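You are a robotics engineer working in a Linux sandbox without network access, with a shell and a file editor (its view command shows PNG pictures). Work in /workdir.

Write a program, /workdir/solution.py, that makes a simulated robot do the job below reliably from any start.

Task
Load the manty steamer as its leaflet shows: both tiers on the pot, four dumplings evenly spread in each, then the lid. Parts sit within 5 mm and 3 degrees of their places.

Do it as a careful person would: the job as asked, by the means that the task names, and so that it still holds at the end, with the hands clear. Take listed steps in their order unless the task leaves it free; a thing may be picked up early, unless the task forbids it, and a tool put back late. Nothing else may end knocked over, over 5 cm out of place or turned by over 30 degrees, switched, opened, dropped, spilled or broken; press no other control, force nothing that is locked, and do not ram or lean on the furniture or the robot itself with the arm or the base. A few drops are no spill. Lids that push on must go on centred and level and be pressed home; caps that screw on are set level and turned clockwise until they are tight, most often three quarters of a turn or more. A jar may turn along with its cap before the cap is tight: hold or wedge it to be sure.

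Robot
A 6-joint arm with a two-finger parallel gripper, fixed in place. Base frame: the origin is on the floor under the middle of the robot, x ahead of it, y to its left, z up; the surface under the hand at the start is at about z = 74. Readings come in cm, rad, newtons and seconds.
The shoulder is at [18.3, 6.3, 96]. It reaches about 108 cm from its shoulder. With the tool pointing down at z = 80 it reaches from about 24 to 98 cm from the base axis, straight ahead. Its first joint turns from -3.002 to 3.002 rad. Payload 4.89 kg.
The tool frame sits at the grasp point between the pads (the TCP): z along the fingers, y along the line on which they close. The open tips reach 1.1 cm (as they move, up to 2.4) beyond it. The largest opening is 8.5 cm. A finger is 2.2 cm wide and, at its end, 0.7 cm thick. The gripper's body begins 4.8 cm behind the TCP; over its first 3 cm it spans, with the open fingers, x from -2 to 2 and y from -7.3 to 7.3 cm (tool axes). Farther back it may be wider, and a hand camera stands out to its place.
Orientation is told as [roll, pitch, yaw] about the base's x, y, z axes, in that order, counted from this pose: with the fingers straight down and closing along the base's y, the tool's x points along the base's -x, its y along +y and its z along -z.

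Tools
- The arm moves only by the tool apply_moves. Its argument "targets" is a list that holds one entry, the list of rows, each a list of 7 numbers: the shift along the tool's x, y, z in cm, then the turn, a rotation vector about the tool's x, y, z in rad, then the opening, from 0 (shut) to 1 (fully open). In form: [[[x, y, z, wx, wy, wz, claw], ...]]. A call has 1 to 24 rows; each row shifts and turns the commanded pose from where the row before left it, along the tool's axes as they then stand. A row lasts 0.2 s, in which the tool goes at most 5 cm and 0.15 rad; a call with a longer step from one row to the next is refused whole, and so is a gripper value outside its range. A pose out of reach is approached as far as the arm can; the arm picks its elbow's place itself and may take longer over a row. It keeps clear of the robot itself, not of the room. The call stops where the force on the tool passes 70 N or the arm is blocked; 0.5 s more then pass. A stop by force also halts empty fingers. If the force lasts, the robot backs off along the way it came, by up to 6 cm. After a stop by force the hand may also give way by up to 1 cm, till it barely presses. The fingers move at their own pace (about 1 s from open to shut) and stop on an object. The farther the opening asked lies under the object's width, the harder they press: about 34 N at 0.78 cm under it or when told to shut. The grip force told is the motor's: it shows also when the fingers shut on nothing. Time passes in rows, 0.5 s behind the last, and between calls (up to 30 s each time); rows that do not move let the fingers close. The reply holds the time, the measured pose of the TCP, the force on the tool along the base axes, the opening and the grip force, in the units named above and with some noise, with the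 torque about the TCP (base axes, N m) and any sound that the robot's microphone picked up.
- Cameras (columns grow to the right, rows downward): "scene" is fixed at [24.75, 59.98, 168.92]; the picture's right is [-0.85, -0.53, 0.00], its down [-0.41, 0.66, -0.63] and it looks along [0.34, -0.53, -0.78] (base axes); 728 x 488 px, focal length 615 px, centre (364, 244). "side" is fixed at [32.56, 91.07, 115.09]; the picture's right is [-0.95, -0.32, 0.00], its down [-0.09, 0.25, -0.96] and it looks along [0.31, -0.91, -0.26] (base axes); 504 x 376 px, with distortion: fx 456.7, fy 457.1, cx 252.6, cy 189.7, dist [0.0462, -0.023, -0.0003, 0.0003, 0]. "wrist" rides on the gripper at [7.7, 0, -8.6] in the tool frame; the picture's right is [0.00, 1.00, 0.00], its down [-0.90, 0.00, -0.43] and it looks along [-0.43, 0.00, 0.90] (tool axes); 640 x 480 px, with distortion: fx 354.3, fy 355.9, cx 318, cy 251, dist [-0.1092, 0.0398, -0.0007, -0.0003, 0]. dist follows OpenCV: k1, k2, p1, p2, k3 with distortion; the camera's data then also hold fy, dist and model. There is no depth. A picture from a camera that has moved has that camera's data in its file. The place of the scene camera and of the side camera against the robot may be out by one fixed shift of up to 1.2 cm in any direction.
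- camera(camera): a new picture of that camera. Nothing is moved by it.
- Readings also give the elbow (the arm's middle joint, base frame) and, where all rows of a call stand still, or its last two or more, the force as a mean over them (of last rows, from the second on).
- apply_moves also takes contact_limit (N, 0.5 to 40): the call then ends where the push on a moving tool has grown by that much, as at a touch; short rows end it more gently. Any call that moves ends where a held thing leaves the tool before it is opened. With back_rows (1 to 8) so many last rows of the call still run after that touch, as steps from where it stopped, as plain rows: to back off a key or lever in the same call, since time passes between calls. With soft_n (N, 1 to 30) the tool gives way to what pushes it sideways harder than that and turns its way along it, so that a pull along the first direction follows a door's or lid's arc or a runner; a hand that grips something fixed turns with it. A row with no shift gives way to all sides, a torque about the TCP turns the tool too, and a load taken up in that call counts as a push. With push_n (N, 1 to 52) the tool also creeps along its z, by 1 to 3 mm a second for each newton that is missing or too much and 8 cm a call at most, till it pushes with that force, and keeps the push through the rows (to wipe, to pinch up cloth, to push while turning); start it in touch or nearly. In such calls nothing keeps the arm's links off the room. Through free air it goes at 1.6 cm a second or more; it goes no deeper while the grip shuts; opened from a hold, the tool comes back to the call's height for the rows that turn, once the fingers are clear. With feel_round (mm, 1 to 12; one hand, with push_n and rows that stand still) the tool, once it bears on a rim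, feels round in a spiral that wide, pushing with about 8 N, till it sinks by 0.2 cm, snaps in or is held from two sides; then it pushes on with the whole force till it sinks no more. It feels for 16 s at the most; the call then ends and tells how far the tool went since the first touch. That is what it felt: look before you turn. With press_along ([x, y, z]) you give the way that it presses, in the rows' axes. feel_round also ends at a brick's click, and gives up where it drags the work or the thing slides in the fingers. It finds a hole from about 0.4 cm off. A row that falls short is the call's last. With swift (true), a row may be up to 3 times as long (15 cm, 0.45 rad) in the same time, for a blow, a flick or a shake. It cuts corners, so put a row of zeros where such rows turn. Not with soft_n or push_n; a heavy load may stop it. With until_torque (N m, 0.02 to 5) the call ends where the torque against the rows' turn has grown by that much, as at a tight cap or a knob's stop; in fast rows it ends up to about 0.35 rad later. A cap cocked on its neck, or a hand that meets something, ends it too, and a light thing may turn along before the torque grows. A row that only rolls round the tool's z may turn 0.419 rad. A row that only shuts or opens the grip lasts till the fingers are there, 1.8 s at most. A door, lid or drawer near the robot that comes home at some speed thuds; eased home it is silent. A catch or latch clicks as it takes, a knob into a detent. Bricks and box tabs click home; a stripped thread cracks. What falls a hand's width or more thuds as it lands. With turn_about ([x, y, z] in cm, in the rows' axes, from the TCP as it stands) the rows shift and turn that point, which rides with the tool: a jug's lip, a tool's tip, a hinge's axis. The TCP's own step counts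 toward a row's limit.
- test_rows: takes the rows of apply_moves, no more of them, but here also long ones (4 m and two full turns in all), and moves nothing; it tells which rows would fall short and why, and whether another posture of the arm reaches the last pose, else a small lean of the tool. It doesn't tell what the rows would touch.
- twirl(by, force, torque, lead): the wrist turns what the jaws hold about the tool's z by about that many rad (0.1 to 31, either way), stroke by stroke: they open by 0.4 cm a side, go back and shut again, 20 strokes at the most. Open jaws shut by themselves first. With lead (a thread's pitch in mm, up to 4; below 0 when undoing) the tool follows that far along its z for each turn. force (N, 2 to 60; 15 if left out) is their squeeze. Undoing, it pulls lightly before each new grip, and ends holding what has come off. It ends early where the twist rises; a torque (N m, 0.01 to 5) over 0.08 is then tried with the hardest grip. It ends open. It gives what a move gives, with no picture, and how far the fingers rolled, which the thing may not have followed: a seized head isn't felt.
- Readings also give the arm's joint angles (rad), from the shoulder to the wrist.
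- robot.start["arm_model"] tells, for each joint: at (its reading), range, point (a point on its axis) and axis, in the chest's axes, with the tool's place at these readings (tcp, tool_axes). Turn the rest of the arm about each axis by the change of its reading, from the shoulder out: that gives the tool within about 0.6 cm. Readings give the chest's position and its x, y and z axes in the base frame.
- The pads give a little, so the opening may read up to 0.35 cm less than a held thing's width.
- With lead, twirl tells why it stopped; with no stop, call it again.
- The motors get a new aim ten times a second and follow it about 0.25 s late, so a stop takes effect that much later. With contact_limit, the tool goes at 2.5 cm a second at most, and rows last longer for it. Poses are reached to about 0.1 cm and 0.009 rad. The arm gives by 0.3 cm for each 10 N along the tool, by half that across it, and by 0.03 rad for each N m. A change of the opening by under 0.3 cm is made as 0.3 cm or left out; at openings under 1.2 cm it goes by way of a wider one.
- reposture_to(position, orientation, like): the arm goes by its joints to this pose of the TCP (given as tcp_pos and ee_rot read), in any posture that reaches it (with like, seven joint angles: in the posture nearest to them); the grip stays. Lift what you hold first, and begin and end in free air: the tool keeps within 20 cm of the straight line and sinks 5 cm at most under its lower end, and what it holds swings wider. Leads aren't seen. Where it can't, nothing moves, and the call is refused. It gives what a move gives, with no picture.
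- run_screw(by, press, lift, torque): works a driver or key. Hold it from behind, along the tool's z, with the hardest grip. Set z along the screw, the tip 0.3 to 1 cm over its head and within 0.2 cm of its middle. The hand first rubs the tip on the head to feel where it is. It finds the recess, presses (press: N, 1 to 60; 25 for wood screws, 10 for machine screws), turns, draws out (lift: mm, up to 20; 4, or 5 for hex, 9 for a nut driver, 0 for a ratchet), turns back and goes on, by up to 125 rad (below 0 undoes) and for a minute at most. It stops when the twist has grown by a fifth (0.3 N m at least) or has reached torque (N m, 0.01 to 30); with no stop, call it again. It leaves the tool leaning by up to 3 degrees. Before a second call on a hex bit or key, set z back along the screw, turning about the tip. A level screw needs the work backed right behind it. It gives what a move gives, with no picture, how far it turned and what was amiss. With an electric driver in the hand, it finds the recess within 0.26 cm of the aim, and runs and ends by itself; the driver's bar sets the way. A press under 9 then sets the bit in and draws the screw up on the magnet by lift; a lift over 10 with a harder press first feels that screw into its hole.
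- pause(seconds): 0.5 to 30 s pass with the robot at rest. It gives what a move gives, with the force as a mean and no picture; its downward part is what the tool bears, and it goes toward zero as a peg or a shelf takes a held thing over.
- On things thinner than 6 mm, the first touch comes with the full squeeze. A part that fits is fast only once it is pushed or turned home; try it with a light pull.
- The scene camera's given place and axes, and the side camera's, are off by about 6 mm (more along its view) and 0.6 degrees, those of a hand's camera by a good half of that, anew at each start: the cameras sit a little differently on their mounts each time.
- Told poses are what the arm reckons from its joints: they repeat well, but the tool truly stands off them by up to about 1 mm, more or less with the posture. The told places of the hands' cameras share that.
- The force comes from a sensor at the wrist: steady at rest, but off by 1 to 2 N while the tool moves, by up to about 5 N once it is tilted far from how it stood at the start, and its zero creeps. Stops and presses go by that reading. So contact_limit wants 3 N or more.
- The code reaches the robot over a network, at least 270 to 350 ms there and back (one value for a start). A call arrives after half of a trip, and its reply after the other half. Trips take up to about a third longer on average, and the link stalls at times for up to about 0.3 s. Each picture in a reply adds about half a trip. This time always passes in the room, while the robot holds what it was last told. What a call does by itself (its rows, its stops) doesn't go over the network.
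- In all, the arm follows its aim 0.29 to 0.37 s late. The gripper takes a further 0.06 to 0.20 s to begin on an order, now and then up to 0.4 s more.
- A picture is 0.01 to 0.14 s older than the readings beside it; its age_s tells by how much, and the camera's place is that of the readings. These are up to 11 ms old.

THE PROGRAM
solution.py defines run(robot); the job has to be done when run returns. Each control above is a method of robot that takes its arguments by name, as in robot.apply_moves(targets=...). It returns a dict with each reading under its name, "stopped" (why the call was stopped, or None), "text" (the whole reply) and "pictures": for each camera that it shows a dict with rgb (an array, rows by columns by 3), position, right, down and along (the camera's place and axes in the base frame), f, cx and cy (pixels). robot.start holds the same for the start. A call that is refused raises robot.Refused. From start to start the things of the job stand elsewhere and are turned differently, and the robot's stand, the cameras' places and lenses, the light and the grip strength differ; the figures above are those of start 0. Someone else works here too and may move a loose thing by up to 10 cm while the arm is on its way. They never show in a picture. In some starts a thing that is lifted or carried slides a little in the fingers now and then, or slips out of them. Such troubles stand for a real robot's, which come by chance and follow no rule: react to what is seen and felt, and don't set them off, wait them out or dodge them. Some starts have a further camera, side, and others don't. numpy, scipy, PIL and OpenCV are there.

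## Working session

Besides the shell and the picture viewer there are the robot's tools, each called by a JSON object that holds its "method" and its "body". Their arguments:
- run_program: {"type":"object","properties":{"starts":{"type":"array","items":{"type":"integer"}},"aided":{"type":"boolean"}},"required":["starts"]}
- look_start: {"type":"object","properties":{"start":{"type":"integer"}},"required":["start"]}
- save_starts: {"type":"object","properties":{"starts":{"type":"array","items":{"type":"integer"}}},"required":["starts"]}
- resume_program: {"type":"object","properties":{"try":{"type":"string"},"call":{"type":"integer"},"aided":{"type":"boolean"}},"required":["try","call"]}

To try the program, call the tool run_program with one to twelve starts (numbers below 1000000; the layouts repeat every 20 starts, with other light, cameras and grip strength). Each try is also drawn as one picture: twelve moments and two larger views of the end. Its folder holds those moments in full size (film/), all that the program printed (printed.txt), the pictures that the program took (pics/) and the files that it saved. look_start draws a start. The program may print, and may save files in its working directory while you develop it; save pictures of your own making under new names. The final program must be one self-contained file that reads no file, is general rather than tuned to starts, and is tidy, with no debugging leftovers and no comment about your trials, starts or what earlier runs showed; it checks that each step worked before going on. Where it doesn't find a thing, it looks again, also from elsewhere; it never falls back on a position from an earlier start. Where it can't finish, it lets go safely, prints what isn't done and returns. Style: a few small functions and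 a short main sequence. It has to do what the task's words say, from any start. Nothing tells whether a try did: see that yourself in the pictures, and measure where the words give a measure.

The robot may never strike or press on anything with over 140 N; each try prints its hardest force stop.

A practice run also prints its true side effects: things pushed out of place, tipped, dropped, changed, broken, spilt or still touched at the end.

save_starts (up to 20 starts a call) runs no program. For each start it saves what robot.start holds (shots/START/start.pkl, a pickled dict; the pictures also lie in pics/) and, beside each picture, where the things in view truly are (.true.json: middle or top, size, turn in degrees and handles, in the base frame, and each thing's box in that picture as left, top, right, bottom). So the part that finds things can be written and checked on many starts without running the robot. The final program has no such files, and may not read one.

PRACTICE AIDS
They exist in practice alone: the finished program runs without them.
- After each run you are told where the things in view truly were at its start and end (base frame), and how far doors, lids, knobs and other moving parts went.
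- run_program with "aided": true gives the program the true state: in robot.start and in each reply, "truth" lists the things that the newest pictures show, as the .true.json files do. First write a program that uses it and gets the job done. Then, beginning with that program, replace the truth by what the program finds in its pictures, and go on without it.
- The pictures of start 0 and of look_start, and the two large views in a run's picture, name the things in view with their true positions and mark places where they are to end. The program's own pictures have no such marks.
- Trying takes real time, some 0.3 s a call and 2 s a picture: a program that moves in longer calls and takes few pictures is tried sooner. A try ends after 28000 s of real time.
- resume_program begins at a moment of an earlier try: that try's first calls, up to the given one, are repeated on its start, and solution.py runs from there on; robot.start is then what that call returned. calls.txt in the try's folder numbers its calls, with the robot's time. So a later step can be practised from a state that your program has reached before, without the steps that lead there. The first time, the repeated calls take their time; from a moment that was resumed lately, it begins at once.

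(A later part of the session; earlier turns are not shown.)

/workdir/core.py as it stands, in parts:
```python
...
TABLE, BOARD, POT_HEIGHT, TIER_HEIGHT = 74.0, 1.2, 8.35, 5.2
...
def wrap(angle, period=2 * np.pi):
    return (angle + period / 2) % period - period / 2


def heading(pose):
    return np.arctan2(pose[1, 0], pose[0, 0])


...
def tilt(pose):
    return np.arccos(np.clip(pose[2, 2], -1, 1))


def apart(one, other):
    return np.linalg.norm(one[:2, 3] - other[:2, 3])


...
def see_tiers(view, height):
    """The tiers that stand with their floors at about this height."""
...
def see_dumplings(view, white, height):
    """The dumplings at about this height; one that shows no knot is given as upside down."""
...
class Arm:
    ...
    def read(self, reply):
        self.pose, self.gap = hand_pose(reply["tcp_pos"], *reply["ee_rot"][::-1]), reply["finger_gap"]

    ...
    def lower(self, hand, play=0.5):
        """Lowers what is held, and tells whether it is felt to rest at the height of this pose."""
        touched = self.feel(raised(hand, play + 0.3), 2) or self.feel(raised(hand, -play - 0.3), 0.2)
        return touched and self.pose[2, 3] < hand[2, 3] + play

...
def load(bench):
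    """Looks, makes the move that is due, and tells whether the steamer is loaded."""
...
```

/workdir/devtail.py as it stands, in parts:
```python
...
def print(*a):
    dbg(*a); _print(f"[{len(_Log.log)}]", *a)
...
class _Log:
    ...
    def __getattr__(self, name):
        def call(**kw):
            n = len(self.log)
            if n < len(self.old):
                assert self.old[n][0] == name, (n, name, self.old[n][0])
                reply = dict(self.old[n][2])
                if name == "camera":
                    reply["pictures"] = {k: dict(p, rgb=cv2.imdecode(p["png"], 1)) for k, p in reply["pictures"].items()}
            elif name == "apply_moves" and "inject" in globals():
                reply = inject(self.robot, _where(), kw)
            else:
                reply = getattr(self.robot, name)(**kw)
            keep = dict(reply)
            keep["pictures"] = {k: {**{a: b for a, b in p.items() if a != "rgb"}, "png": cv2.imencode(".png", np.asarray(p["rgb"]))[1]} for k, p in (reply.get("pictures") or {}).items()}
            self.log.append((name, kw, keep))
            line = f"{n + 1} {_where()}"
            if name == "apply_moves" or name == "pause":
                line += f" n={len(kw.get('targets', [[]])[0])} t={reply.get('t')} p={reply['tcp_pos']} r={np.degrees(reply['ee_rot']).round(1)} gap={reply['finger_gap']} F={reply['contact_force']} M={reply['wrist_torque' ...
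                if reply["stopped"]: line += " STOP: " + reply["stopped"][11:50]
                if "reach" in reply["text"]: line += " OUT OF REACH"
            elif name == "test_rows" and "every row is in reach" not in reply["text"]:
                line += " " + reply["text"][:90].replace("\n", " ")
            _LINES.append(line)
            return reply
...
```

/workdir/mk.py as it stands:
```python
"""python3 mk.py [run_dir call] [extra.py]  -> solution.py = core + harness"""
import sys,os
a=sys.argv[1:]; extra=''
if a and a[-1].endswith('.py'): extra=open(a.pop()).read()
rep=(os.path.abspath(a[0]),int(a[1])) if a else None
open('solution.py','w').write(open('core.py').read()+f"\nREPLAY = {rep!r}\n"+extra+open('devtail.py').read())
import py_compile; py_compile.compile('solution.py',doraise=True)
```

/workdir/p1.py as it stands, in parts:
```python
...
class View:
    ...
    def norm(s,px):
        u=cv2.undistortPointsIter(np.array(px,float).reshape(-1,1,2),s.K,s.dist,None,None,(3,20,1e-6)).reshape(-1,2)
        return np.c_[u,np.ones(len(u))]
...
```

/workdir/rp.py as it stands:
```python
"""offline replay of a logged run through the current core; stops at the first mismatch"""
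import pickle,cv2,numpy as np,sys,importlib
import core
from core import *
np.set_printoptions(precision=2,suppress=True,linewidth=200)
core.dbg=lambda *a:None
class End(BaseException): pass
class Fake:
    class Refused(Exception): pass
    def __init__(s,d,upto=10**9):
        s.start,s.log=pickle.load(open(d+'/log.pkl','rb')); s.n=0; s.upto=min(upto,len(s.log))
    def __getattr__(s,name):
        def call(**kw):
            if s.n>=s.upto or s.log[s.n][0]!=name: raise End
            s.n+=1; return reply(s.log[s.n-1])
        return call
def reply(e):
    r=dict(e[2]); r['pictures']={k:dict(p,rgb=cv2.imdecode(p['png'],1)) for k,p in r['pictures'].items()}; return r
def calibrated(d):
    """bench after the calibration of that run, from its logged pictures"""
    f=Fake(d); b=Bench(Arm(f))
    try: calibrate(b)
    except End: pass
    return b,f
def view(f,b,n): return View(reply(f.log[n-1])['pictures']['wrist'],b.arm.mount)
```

```bash
cd /workdir && python3 - <<'E'
s=open('devtail.py').read()
a='''            n = len(self.log)
            if n < len(self.old):
'''
b='''            n = len(self.log)
            while n < len(self.old) and self.old[n][0] == "test_rows" != name:
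                self.log.append(self.old[n]); n += 1
            if n < len(self.old) and name == "test_rows" != self.old[n][0]:
                return {"text": "every row is in reach"}
            if n < len(self.old):
'''
assert a in s
open('devtail.py','w').write(s.replace(a,b))
E
python3 mk.py runs/018_start44 152
```

```text
(no output)
```

{"method": "resume_program", "body": {"try": "018_start44", "call": 156}}

```text
start 44: the program ran to its end; ended at 713 s after 203 calls; force stops 0; side effects: none; picture: runs/019_start44/film.png
truly, at the start (base frame, cm): steamer pot middle [53.6, -29.0, 78.2], turned -84.0 degrees; steamer tier middle [42.0, -2.5, 76.8], turned -90.0 degrees; frozen dumpling middle [44.6, -47.4, 76.9], turned 90.0 degrees; frozen dumpling middle [44.6, -54.8, 76.9], turned 137.0 degrees; frozen dumpling middle [45.0, -64.0, 76.9], turned -75.0 degrees; frozen dumpling middle [47.7, -72.6, 76.9], turned 50.0 degrees; steamer tier middle [65.8, -1.7, 76.8], turned -8.0 degrees; frozen dumpling middle [32.0, -42.5, 76.2], turned 1.0 degrees; frozen dumpling middle [33.0, -52.3, 76.9], turned 90.0 degrees; frozen dumpling middle [36.8, -62.2, 76.9], turned 12.0 degrees; frozen dumpling middle [35.6, -71.7, 76.9], turned -132.0 degrees; steamer lid middle [65.4, -56.5, 76.9], turned -23.0 degrees; dumpling board middle [40.7, -58.5, 74.6], turned -90.0 degrees
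truly, at the end (base frame, cm): steamer pot middle [57.0, -32.0, 78.2], turned -83.0 degrees; steamer tier middle [57.0, -32.1, 88.9], turned -45.0 degrees; frozen dumpling middle [62.3, -32.2, 83.6], turned 163.0 degrees; frozen dumpling middle [57.7, -27.6, 83.6], turned 127.0 degrees; frozen dumpling middle [62.0, -31.4, 88.2], turned -15.0 degrees; frozen dumpling middle [57.4, -27.0, 88.2], turned 25.0 degrees; steamer tier middle [57.1, -32.1, 84.3], turned -46.0 degrees; frozen dumpling middle [57.5, -36.9, 83.6], turned 125.0 degrees; frozen dumpling middle [53.0, -32.1, 83.6], turned -136.0 degrees; frozen dumpling middle [57.5, -36.1, 88.2], turned 2.0 degrees; frozen dumpling middle [52.7, -31.6, 88.2], turned -51.0 degrees; steamer lid middle [57.0, -32.1, 93.6], turned -3.0 degrees
[34] Setback: it has slipped out of the fingers.
[145] Setback: it has slipped out of the fingers.
[158] Setback: the dumpling was hemmed in.
[179] Setback: the fingers were stopped on the way to the dumpling.
[201] Setback: the dumpling was hemmed in.
```

```bash
cd /workdir; sed -n '/^152 /,$p' runs/019_start44/log.txt | grep -E "#|nudge" | grep -v reaches | cut -c1-175 | head -60
```

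```text
   # fill 4.02/1 1.97/2 6.63/1 3.13/2
154 fill>pick_dumpling>nudge n=16 t=336.6 p=[62.81, -30.63, 91.37] r=[  -0.2   -0.3 -130. ] gap=3.39 F=[-0.1, 0.5, -0.5] M=[-0.08, -0.02, 0.0]
155 fill>pick_dumpling>nudge n=2 t=339.0 p=[62.8, -30.53, 87.88] r=[   0.2   -0.2 -130. ] gap=3.39 F=[-0.7, 0.4, 0.7] M=[-0.06, -0.11, 0.02]
156 fill>pick_dumpling>nudge n=9 t=341.6 p=[62.82, -30.56, 86.33] r=[   0.1    0.3 -130. ] gap=3.39 F=[0.1, 0.7, 1.1] M=[-0.09, 0.01, 0.02] STOP: row 9: the force on the tool 
157 fill>pick_dumpling>nudge n=9 t=344.5 p=[60.66, -29.3, 86.31] r=[   0.3    0.3 -130. ] gap=3.39 F=[0.7, -0.1, 2.6] M=[-0.09, -0.08, 0.01]
158 fill>pick_dumpling>nudge n=3 t=346.1 p=[60.6, -29.29, 91.17] r=[   0.1    0.3 -130. ] gap=3.39 F=[-0.9, 1.2, -0.9] M=[-0.17, -0.13, 0.0]
   # Setback: the dumpling was hemmed in.
   # fill 2.67/1 4.16/2 3.05/2
   # refit [ 0.04  0.   -0.21] [0.88 0.88] 0.00
   # fill 0.15/2 2.66/1 3.11/0
   # refit [ 0.03 -0.02 -0.18] [0.67 0.63] 0.00
   # Setback: the fingers were stopped on the way to the dumpling.
   # fill 0.16/2 4.02/1 1.90/2 3.12/1
   # refit [ 0.01 -0.   -0.07] [0.85 0.74] 0.00
   # fill 0.00/1 0.16/2 1.94/0 3.12/1
197 fill>pick_dumpling>nudge n=7 t=425.6 p=[62.42, -34.99, 91.32] r=[ 0.1  0.  -0.3] gap=3.39 F=[-1.1, 0.5, -0.3] M=[-0.09, -0.15, 0.01]
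198 fill>pick_dumpling>nudge n=2 t=428.1 p=[62.38, -35.11, 87.73] r=[ 0.1  0.  -0.3] gap=3.39 F=[-0.4, 0.1, 0.0] M=[-0.02, -0.06, 0.0]
199 fill>pick_dumpling>nudge n=9 t=430.5 p=[62.36, -35.07, 86.3] r=[ 0.1 -0.1  0.2] gap=3.39 F=[-0.2, 0.1, 0.3] M=[-0.06, -0.01, 0.01] STOP: row 7: the force on the tool chang
200 fill>pick_dumpling>nudge n=9 t=433.3 p=[62.33, -32.57, 86.27] r=[-0.2 -0.1  0.2] gap=3.39 F=[-0.2, -1.2, 2.6] M=[-0.04, 0.0, 0.01]
201 fill>pick_dumpling>nudge n=3 t=435.0 p=[62.31, -32.49, 91.17] r=[ 0.  -0.1  0.2] gap=3.39 F=[-0.2, 1.1, -1.0] M=[-0.17, -0.02, 0.0]
   # Setback: the dumpling was hemmed in.
   # fill 0.02/0 0.14/2 1.91/1 0.77/2
   # refit [ 0.04 -0.02 -0.19] [0.77 0.64] 0.00
   # fill 0.01/1 0.16/2 0.12/1 0.78/1
   # refit [-0.02  0.01  0.04] [0.87 0.86] 0.00
   # fill 0.00/1 0.15/2 0.14/1 0.11/1
   # in hand [ 0.1   0.22 -0.02] [-0.13  0.13  1.72]
   # rest True [ 0.35  0.03 -0.02  0.04]
   # cover [ 0.29 -0.03  0.02  0.01 -0.05] [-0.03 -0.12 -0.11]
   # refit [0.01 0.02 0.01] [0.95 0.85] 0.00
   # refit [ 0.01 -0.   -0.03] [0.97 0.78] 0.00
   # refit [ 0.03  0.01 -0.11] [0.92 0.86] 0.00
   # refit [ 0.01 -0.01 -0.05] [0.95 0.75] 0.00
   # fill 0.06/1 0.11/2 0.13/1 0.09/2
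   # in hand [ 0.07 -0.03  0.02] [-0.02 -0.08 -0.  ]
   # rest True [ 0.87 -0.03  0.09  0.17]
   # cover [ 0.38 -0.02  0.04  0.1  43.61] [-0.07 -0.07 43.51]
```

```bash
cd /workdir && cat > t5.py <<'E'
from rp import *
d='runs/019_start44'
b,f=calibrated(d)
L=open(d+'/log.txt').read().split('\n')
for l in L:
    if l.endswith('look') and (l.split()[1] in('locate>look_at>look','check_cover>look_at>look')) and int(l.split()[0])>140:
        n=int(l.split()[0]); v=view(f,b,n)
        for k in (0,1):
            h=b.table+POT_HEIGHT-0.6+4.6*k
            for t in see_tiers(v,h):
                if abs(t[2,3]-h)<1:
                    ds=[p[:3,3] for p in see_dumplings(v,b.white,h+1.7) if apart(p,t)<9]
                    print(n,k, t[:3,3], '%.2f'%np.degrees(wrap(heading(t),np.pi)), '%.2f'%np.degrees(tilt(t)),*ds)
E
python3 t5.py; grep -E "put_dumpling>leave>grip|put_cover>leave>grip" runs/019_start44/log.txt | cut -c1-140
```

```text
148 0 [ 57.11 -32.13  81.66] -43.54 0.12 [ 55.68 -34.46  83.66] [ 62.87 -30.51  83.35]
150 0 [ 57.11 -32.11  81.68] -43.56 0.18 [ 55.7  -34.48  83.51] [ 62.17 -34.86  83.84] [ 62.98 -30.53  83.13]
152 0 [ 57.08 -32.13  81.66] -43.52 0.38 [ 55.67 -34.51  83.5 ] [ 58.82 -37.71  83.62] [ 62.77 -30.53  83.48] [ 62.32 -35.    83.44]
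161 0 [ 57.09 -32.15  81.66] -43.53 0.45 [ 55.69 -34.52  83.5 ] [ 60.67 -29.22  83.51] [ 62.53 -35.07  82.79]
175 0 [ 57.09 -32.15  81.66] -43.58 0.08 [ 56.88 -27.55  83.49] [ 55.68 -34.51  83.57] [ 62.27 -34.97  83.57]
182 0 [ 57.09 -32.16  81.63] -43.56 0.27 [ 56.89 -27.56  83.42] [ 55.68 -34.5   83.53] [ 58.66 -37.71  83.84] [ 62.27 -34.99  83.55]
195 0 [ 57.08 -32.16  81.7 ] -43.55 0.25 [ 52.42 -32.19  83.46] [ 56.87 -27.57  83.49] [ 58.69 -37.82  83.67] [ 62.34 -35.02  83.37]
204 0 [ 57.07 -32.13  81.66] -43.52 0.30 [ 52.42 -32.17  83.36] [ 56.86 -27.53  83.53] [ 58.67 -37.8   83.66] [ 62.26 -32.43  83.54]
217 0 [ 57.07 -32.15  81.68] -43.56 0.07 [ 52.4 -32.2  83.4] [ 56.85 -27.56  83.54] [ 57.22 -36.75  83.7 ] [ 62.27 -32.48  83.5 ]
230 0 [ 57.09 -32.15  81.68] -43.56 0.66 [ 52.42 -32.19  83.39] [ 56.88 -27.55  83.52] [ 57.22 -36.72  83.84] [ 61.8  -31.88  83.45]
254 1 [ 57.06 -32.13  86.27] -43.61 0.29
256 1 [ 57.06 -32.12  86.24] -43.61 0.24
275 1 [ 57.07 -32.12  86.23] -43.60 0.28 [ 61.81 -31.93  88.05]
293 1 [ 57.04 -32.12  86.25] -43.59 0.38 [ 57.23 -36.73  88.24] [ 61.76 -31.94  88.14]
312 1 [ 57.04 -32.12  86.27] -43.59 0.40 [ 56.86 -27.5   88.05] [ 57.21 -36.72  88.35] [ 61.8  -31.93  88.03]
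331 1 [ 57.04 -32.12  86.28] -43.61 0.15 [ 52.43 -32.24  87.95] [ 56.87 -27.5   88.16] [ 57.22 -36.71  88.34] [ 61.78 -31.93  88.09]
54 fetch_cover>move_cover>put_cover>leave>grip n=1 t=112.6 p=[45.57, -32.94, 86.41] r=[  0.7  -0.6 -64.9] gap=2.48 F=[-0.5, 0.3, -0.6] M=[-0
71 fill>put_dumpling>leave>grip n=1 t=147.3 p=[58.32, -29.13, 84.24] r=[ 0.  -0.2  0. ] gap=5.98 F=[0.1, 0.7, 0.1] M=[-0.11, 0.01, 0.02]
87 fill>put_dumpling>leave>grip n=1 t=181.0 p=[53.53, -33.6, 84.38] r=[ 0.1 -0.1 90. ] gap=5.98 F=[-0.3, 0.9, 0.3] M=[-0.13, -0.04, 0.01]
105 fill>put_dumpling>leave>grip n=1 t=215.4 p=[53.75, -24.46, 84.25] r=[  0.1   0.2 -89.9] gap=6.09 F=[0.1, 0.2, 1.1] M=[-0.03, 0.03, 0.02]
120 fill>put_dumpling>leave>grip n=1 t=246.7 p=[49.05, -29.03, 84.22] r=[ 0.3  0.2 -0.3] gap=6.05 F=[0.1, 0.1, 0.2] M=[-0.02, 0.0, 0.02]
172 fill>put_dumpling>leave>grip n=1 t=377.5 p=[56.88, -27.95, 84.71] r=[ -0.4  10.2 -90.1] gap=5.95 F=[-1.3, 1.6, -0.6] M=[-0.22, -0.18, -0
192 fill>put_dumpling>leave>grip n=1 t=416.8 p=[52.42, -32.15, 84.32] r=[-0.1  0.   0.2] gap=5.98 F=[0.0, 1.8, 0.7] M=[-0.27, 0.0, 0.02]
214 fill>put_dumpling>leave>grip n=1 t=461.2 p=[57.21, -36.55, 84.33] r=[  0.  -15.1 -90.1] gap=5.98 F=[0.7, -0.4, 0.2] M=[0.05, 0.09, -0.02
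227 fill>put_dumpling>leave>grip n=1 t=486.6 p=[61.69, -31.95, 84.48] r=[ 0.1 -0.1 -0.2] gap=5.98 F=[-0.3, 0.4, -0.3] M=[-0.08, -0.04, 0.01]
251 fetch_cover>move_cover>put_cover>leave>grip n=1 t=533.8 p=[55.55, -23.38, 91.02] r=[-0.4 -0.2  8.7] gap=2.48 F=[0.2, 1.2, 0.2] M=[-0.19,
272 fill>put_dumpling>leave>grip n=1 t=571.0 p=[61.86, -32.0, 88.94] r=[-0.3  0.2  0. ] gap=5.98 F=[0.0, 0.8, -0.1] M=[-0.13, 0.0, 0.01]
290 fill>put_dumpling>leave>grip n=1 t=604.2 p=[57.21, -36.85, 88.73] r=[  0.   0. -90.] gap=5.98 F=[-0.1, 0.1, -0.4] M=[-0.04, 0.0, 0.04]
309 fill>put_dumpling>leave>grip n=1 t=638.8 p=[56.92, -27.44, 88.82] r=[  0.1  -0.1 -90.1] gap=5.98 F=[-0.5, 1.1, 0.2] M=[-0.18, -0.05, 0.0
328 fill>put_dumpling>leave>grip n=1 t=673.8 p=[52.61, -32.22, 88.81] r=[-0.1  0.1 -0.1] gap=6.05 F=[-0.6, 0.7, -0.2] M=[-0.14, -0.09, 0.02]
351 fetch_cover>move_cover>put_cover>leave>grip n=1 t=706.8 p=[56.99, -32.09, 96.82] r=[  0.   -0.2 -43.2] gap=6.05 F=[0.5, 0.5, 0.4] M=[-0.
```

View /workdir/runs/019_start44/film.png

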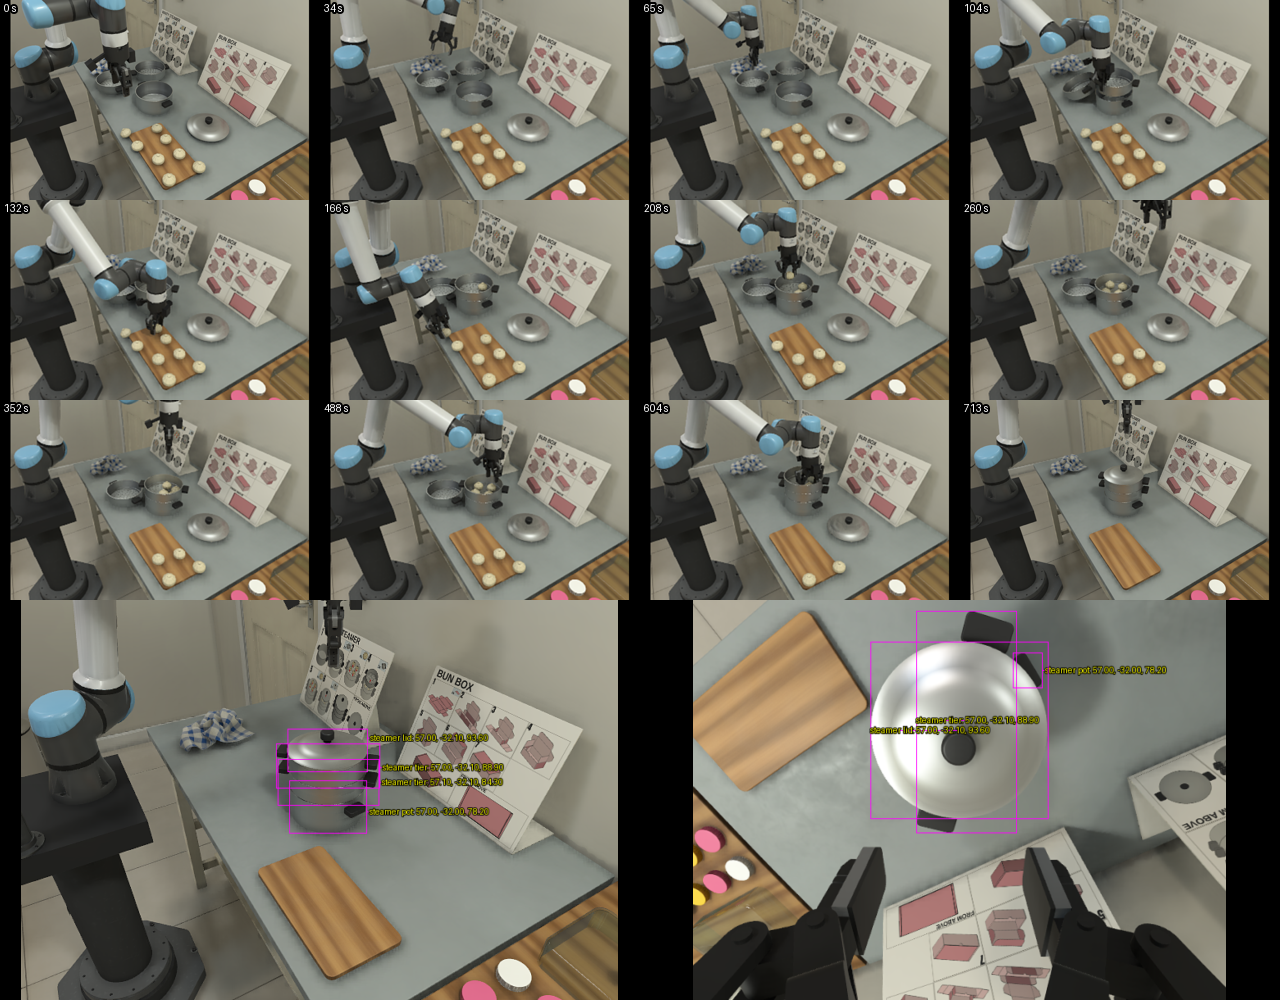

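```bash
cd /workdir && sed -n '/^331 /,$p' runs/019_start44/log.txt | grep -v reaches | cut -c1-230; sed -n '/^243 /,/^253 /p' runs/019_start44/log.txt | grep -v reaches | cut -c1-230; python3 - <<'E'
import pickle
st,log=pickle.load(open('runs/019_start44/log.pkl','rb'))
for i in range(340,len(log)):
    t=log[i][2].get('text','')
    if 'sound' in t.lower() or 'heard' in t.lower() or 'thud' in t.lower(): print(i+1,t)
E
```

```text
331 locate>look_at>look
   # fill 0.06/1 0.11/2 0.13/1 0.09/2
334 fetch_cover>locate>look_at n=10 t=682.8 p=[66.38, -57.18, 95.81] r=[ -0.1   0.3 -40.6] gap=6.05 F=[-0.6, 0.4, -0.9] M=[-0.07, -0.07, 0.02]
335 fetch_cover>locate>look_at>look
339 fetch_cover>move_cover>pick n=8 t=687.4 p=[65.49, -56.57, 86.62] r=[ -0.1   0.2 -60.3] gap=6.05 F=[-0.2, 0.6, 0.2] M=[-0.12, -0.02, 0.02]
340 fetch_cover>move_cover>pick>look
341 fetch_cover>move_cover>pick>take n=4 t=691.6 p=[65.43, -56.47, 80.25] r=[ -0.2  -0.3 -59.9] gap=6.05 F=[-0.1, 1.1, -0.2] M=[-0.17, 0.0, 0.02]
342 fetch_cover>move_cover>pick>take>grip n=1 t=693.4 p=[65.42, -56.47, 80.23] r=[ -0.2  -0.3 -59.9] gap=3.18 F=[-0.4, 0.9, -0.4] M=[-0.18, 0.05, 0.0]
345 fetch_cover>move_cover>put_cover n=16 t=698.5 p=[57.2, -32.1, 99.83] r=[  0.   -0.2 -43.7] gap=3.15 F=[0.4, 0.1, -1.5] M=[-0.04, 0.05, 0.02]
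346 fetch_cover>move_cover>put_cover>look
   # in hand [ 0.07 -0.03  0.02] [-0.02 -0.08 -0.  ]
347 fetch_cover>move_cover>put_cover n=2 t=700.5 p=[57.1, -32.15, 98.9] r=[  0.   -0.2 -43.7] gap=3.15 F=[-0.3, 0.6, -2.0] M=[-0.11, -0.03, 0.02]
348 fetch_cover>move_cover>put_cover>lower n=1 t=702.1 p=[56.96, -32.18, 97.55] r=[ -0.1   0.3 -43.2] gap=3.15 F=[-0.5, 0.5, -1.3] M=[-0.09, -0.08, 0.02]
349 fetch_cover>move_cover>put_cover>lower n=8 t=704.4 p=[57.02, -32.01, 96.98] r=[ -0.5  -0.4 -43.2] gap=3.15 F=[1.1, 2.4, 3.1] M=[-0.45, 0.41, -0.03] STOP: row 7: the force on the tool changed by
350 fetch_cover>move_cover>put_cover>look
   # rest True [ 0.87 -0.03  0.09  0.17]
351 fetch_cover>move_cover>put_cover>leave>grip n=1 t=706.8 p=[56.99, -32.09, 96.82] r=[  0.   -0.2 -43.2] gap=6.05 F=[0.5, 0.5, 0.4] M=[-0.09, 0.1, 0.02]
352 fetch_cover>move_cover>put_cover>leave n=3 t=708.5 p=[56.99, -32.08, 101.87] r=[  0.   -0.2 -43.2] gap=6.05 F=[-0.1, 0.6, -1.5] M=[-0.11, 0.0, 0.0]
353 check_cover>look_at n=6 t=710.7 p=[57.82, -32.57, 114.23] r=[ -0.2  -0.1 -29.5] gap=6.05 F=[0.5, 0.0, -0.2] M=[-0.02, 0.07, 0.02]
354 check_cover>look_at>look
   # cover [ 0.38 -0.02  0.04  0.1  43.61] [-0.07 -0.07 43.51]
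355 withdraw n=2 t=713.0 p=[57.82, -32.58, 114.22] r=[ -0.2  -0.1 -29.5] gap=6.05 F=[0.7, 0.0, -0.4] M=[-0.01, 0.09, 0.02]
243 fetch_cover>move_cover>pick>take>grip n=1 t=521.4 p=[47.02, -8.03, 78.92] r=[ -0.4  -0.4 -24.6] gap=0.35 F=[-0.4, 1.5, 0.1] M=[-0.29, 0.04, -0.02]
245 fetch_cover>move_cover>put_cover n=13 t=525.5 p=[55.4, -23.5, 93.86] r=[ 0.  -0.4 10.3] gap=0.38 F=[-0.5, 0.6, -2.9] M=[0.06, -0.03, 0.01]
246 fetch_cover>move_cover>put_cover>look
   # in hand [ 0.1   0.22 -0.02] [-0.13  0.13  1.72]
247 fetch_cover>move_cover>put_cover n=2 t=527.7 p=[55.55, -23.31, 92.99] r=[-0.6 -0.4  8.7] gap=0.38 F=[-0.1, 1.0, -2.2] M=[0.0, 0.01, 0.01]
248 fetch_cover>move_cover>put_cover>lower n=1 t=529.2 p=[55.5, -23.42, 91.77] r=[-0.6 -0.4  8.7] gap=0.38 F=[-0.2, -0.2, -2.6] M=[0.18, 0.01, 0.01]
249 fetch_cover>move_cover>put_cover>lower n=9 t=531.5 p=[55.54, -23.38, 91.04] r=[-0.7 -0.5  8.7] gap=0.35 F=[0.6, 0.7, -1.9] M=[0.03, 0.09, 0.0] STOP: row 7: the force on the tool changed by
250 fetch_cover>move_cover>put_cover>look
   # rest True [ 0.35  0.03 -0.02  0.04]
251 fetch_cover>move_cover>put_cover>leave>grip n=1 t=533.8 p=[55.55, -23.38, 91.02] r=[-0.4 -0.2  8.7] gap=2.48 F=[0.2, 1.2, 0.2] M=[-0.19, 0.03, 0.0]
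252 fetch_cover>move_cover>put_cover>leave n=3 t=535.5 p=[55.5, -23.37, 96.02] r=[-0.4 -0.2  8.7] gap=2.48 F=[-0.3, 0.7, -0.4] M=[-0.12, -0.03, 0.0]
253 check_cover>look_at n=8 t=538.1 p=[57.84, -32.53, 108.74] r=[ -0.1  -0.2 -29.5] gap=2.48 F=[-0.6, 0.3, -0.7] M=[-0.05, -0.07, 0.0]
```

```bash
cd /workdir && tail -16 runs/019_start44/calls.txt; head -3 runs/019_start44/calls.txt; printf 'def run(robot):\n    robot.camera(camera="scene")\n' > solution.py
```

```text
344 687.7 s camera
345 691.6 s apply_moves
346 693.4 s apply_moves
347 693.9 s test_rows
348 694.2 s test_rows
349 698.5 s apply_moves
350 698.9 s camera
351 700.5 s apply_moves
352 702.1 s apply_moves
353 704.4 s apply_moves
354 704.8 s camera
355 706.8 s apply_moves
356 708.5 s apply_moves
357 710.7 s apply_moves
358 711.2 s camera
359 713.0 s apply_moves
1 4.5 s apply_moves
2 5.0 s camera
3 8.2 s apply_moves
```

{"method": "resume_program", "body": {"try": "019_start44", "call": 352}}

```text
start 44: the program ran to its end; ended at 699 s after 1 calls; force stops 0; side effects: none; picture: runs/020_start44/film.png
truly, at the start (base frame, cm): steamer pot middle [53.6, -29.0, 78.2], turned -84.0 degrees; steamer tier middle [42.0, -2.5, 76.8], turned -90.0 degrees; frozen dumpling middle [44.6, -47.4, 76.9], turned 90.0 degrees; frozen dumpling middle [44.6, -54.8, 76.9], turned 137.0 degrees; frozen dumpling middle [45.0, -64.0, 76.9], turned -75.0 degrees; frozen dumpling middle [47.7, -72.6, 76.9], turned 50.0 degrees; steamer tier middle [65.8, -1.7, 76.8], turned -8.0 degrees; frozen dumpling middle [32.0, -42.5, 76.2], turned 1.0 degrees; frozen dumpling middle [33.0, -52.3, 76.9], turned 90.0 degrees; frozen dumpling middle [36.8, -62.2, 76.9], turned 12.0 degrees; frozen dumpling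 middle [35.6, -71.7, 76.9], turned -132.0 degrees; steamer lid middle [65.4, -56.5, 76.9], turned -23.0 degrees; dumpling board middle [40.7, -58.5, 74.6], turned -90.0 degrees
truly, at the end (base frame, cm): steamer pot middle [57.0, -32.0, 78.2], turned -83.0 degrees; steamer tier middle [56.9, -32.3, 88.9], turned -43.0 degrees; frozen dumpling middle [62.1, -32.3, 83.6], turned 163.0 degrees; frozen dumpling middle [57.5, -27.7, 83.6], turned 127.0 degrees; frozen dumpling middle [61.8, -32.0, 88.2], turned -15.0 degrees; frozen dumpling middle [57.0, -27.4, 88.2], turned 30.0 degrees; steamer tier middle [57.0, -32.2, 84.3], turned -46.0 degrees; frozen dumpling middle [57.4, -37.0, 83.6], turned 125.0 degrees; frozen dumpling middle [52.9, -32.2, 83.6], turned -136.0 degrees; frozen dumpling middle [57.1, -36.8, 88.2], turned 2.0 degrees; frozen dumpling middle [41.6, -57.8, 76.9], turned -92.0 degrees; steamer lid middle [65.4, -56.5, 76.9], turned -23.0 degrees; dumpling board middle [40.7, -58.5, 74.6], turned -90.0 degrees; kefir jar lid middle [52.0, -88.2, 74.7], turned 90.0 degrees; kefir jar lid middle [60.2, -88.2, 74.7], turned 90.0 degrees; kefir jar lid middle [52.0, -96.0, 74.7], turned 90.0 degrees
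```

```bash
cd /workdir && cat > t6.py <<'E'
import re,glob,numpy as np,sys
np.set_printoptions(precision=2,suppress=True,linewidth=200)
def get(l,k): return np.array(eval(re.search(k+r'=(\[[^\]]*\])',l).group(1)))
rows=[]
for f in sorted(glob.glob('runs/0[12][0-9]_*/log.txt')):
    if int(f[5:8])<int(sys.argv[1]): continue
    L=open(f).read().split('\n')
    for i,l in enumerate(L):
        if 'put_cover>leave>grip' in l:
            prev=[k for k in range(i) if ' n=' in L[k]][-2:]
            a,b=L[prev[0]],L[prev[1]]
            dF=get(b,'F')-get(a,'F'); dM=get(b,'M')-get(a,'M')
            lid='gap=3' in b
            rows.append((f[5:16],l.split()[0],'lid ' if lid else 'tier',dF,np.linalg.norm(dM[:2]),get(l,'p')-get(b,'p'),L[i-1][10:] if '#' in L[i-1] else ''))
print(len(rows))
for r in rows:
    if np.linalg.norm(r[3])>3.2 or abs(r[5][2])>0.1: print(r[0],r[1],r[2],r[3],'%.2f'%r[4],r[5],r[6])
E
python3 t6.py 15
```

```text
67
015_start29 131 tier [-0.2  0.2  1.2] 0.20 [-0.1  -0.03 -0.11] 
015_start35 39 tier [-1.   0.3  3.3] 0.18 [0.   0.01 0.  ] 
016_start36 176 tier [-1.1  0.   5.9] 0.15 [0. 0. 0.] True [ 0.19  0.12 -0.02 -0.02]
016_start38 40 tier [-3.5 -0.2  6.4] 0.38 [0.01 0.01 0.01] True [ 0.16 -0.   -0.03 -0.01]
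017_start41 64 tier [ 0.2 -0.1 -5. ] 0.34 [0.03 0.02 0.  ] True NONE
018_start47 456 tier [-0.1  1.4  3.9] 0.14 [ 0.   -0.02  0.01] True [ 0.18 -0.    0.04 -0.  ]
019_start44 351 lid  [1.6 1.9 4.4] 0.61 [-0.03 -0.08 -0.16] True [ 0.87 -0.03  0.09  0.17]
```

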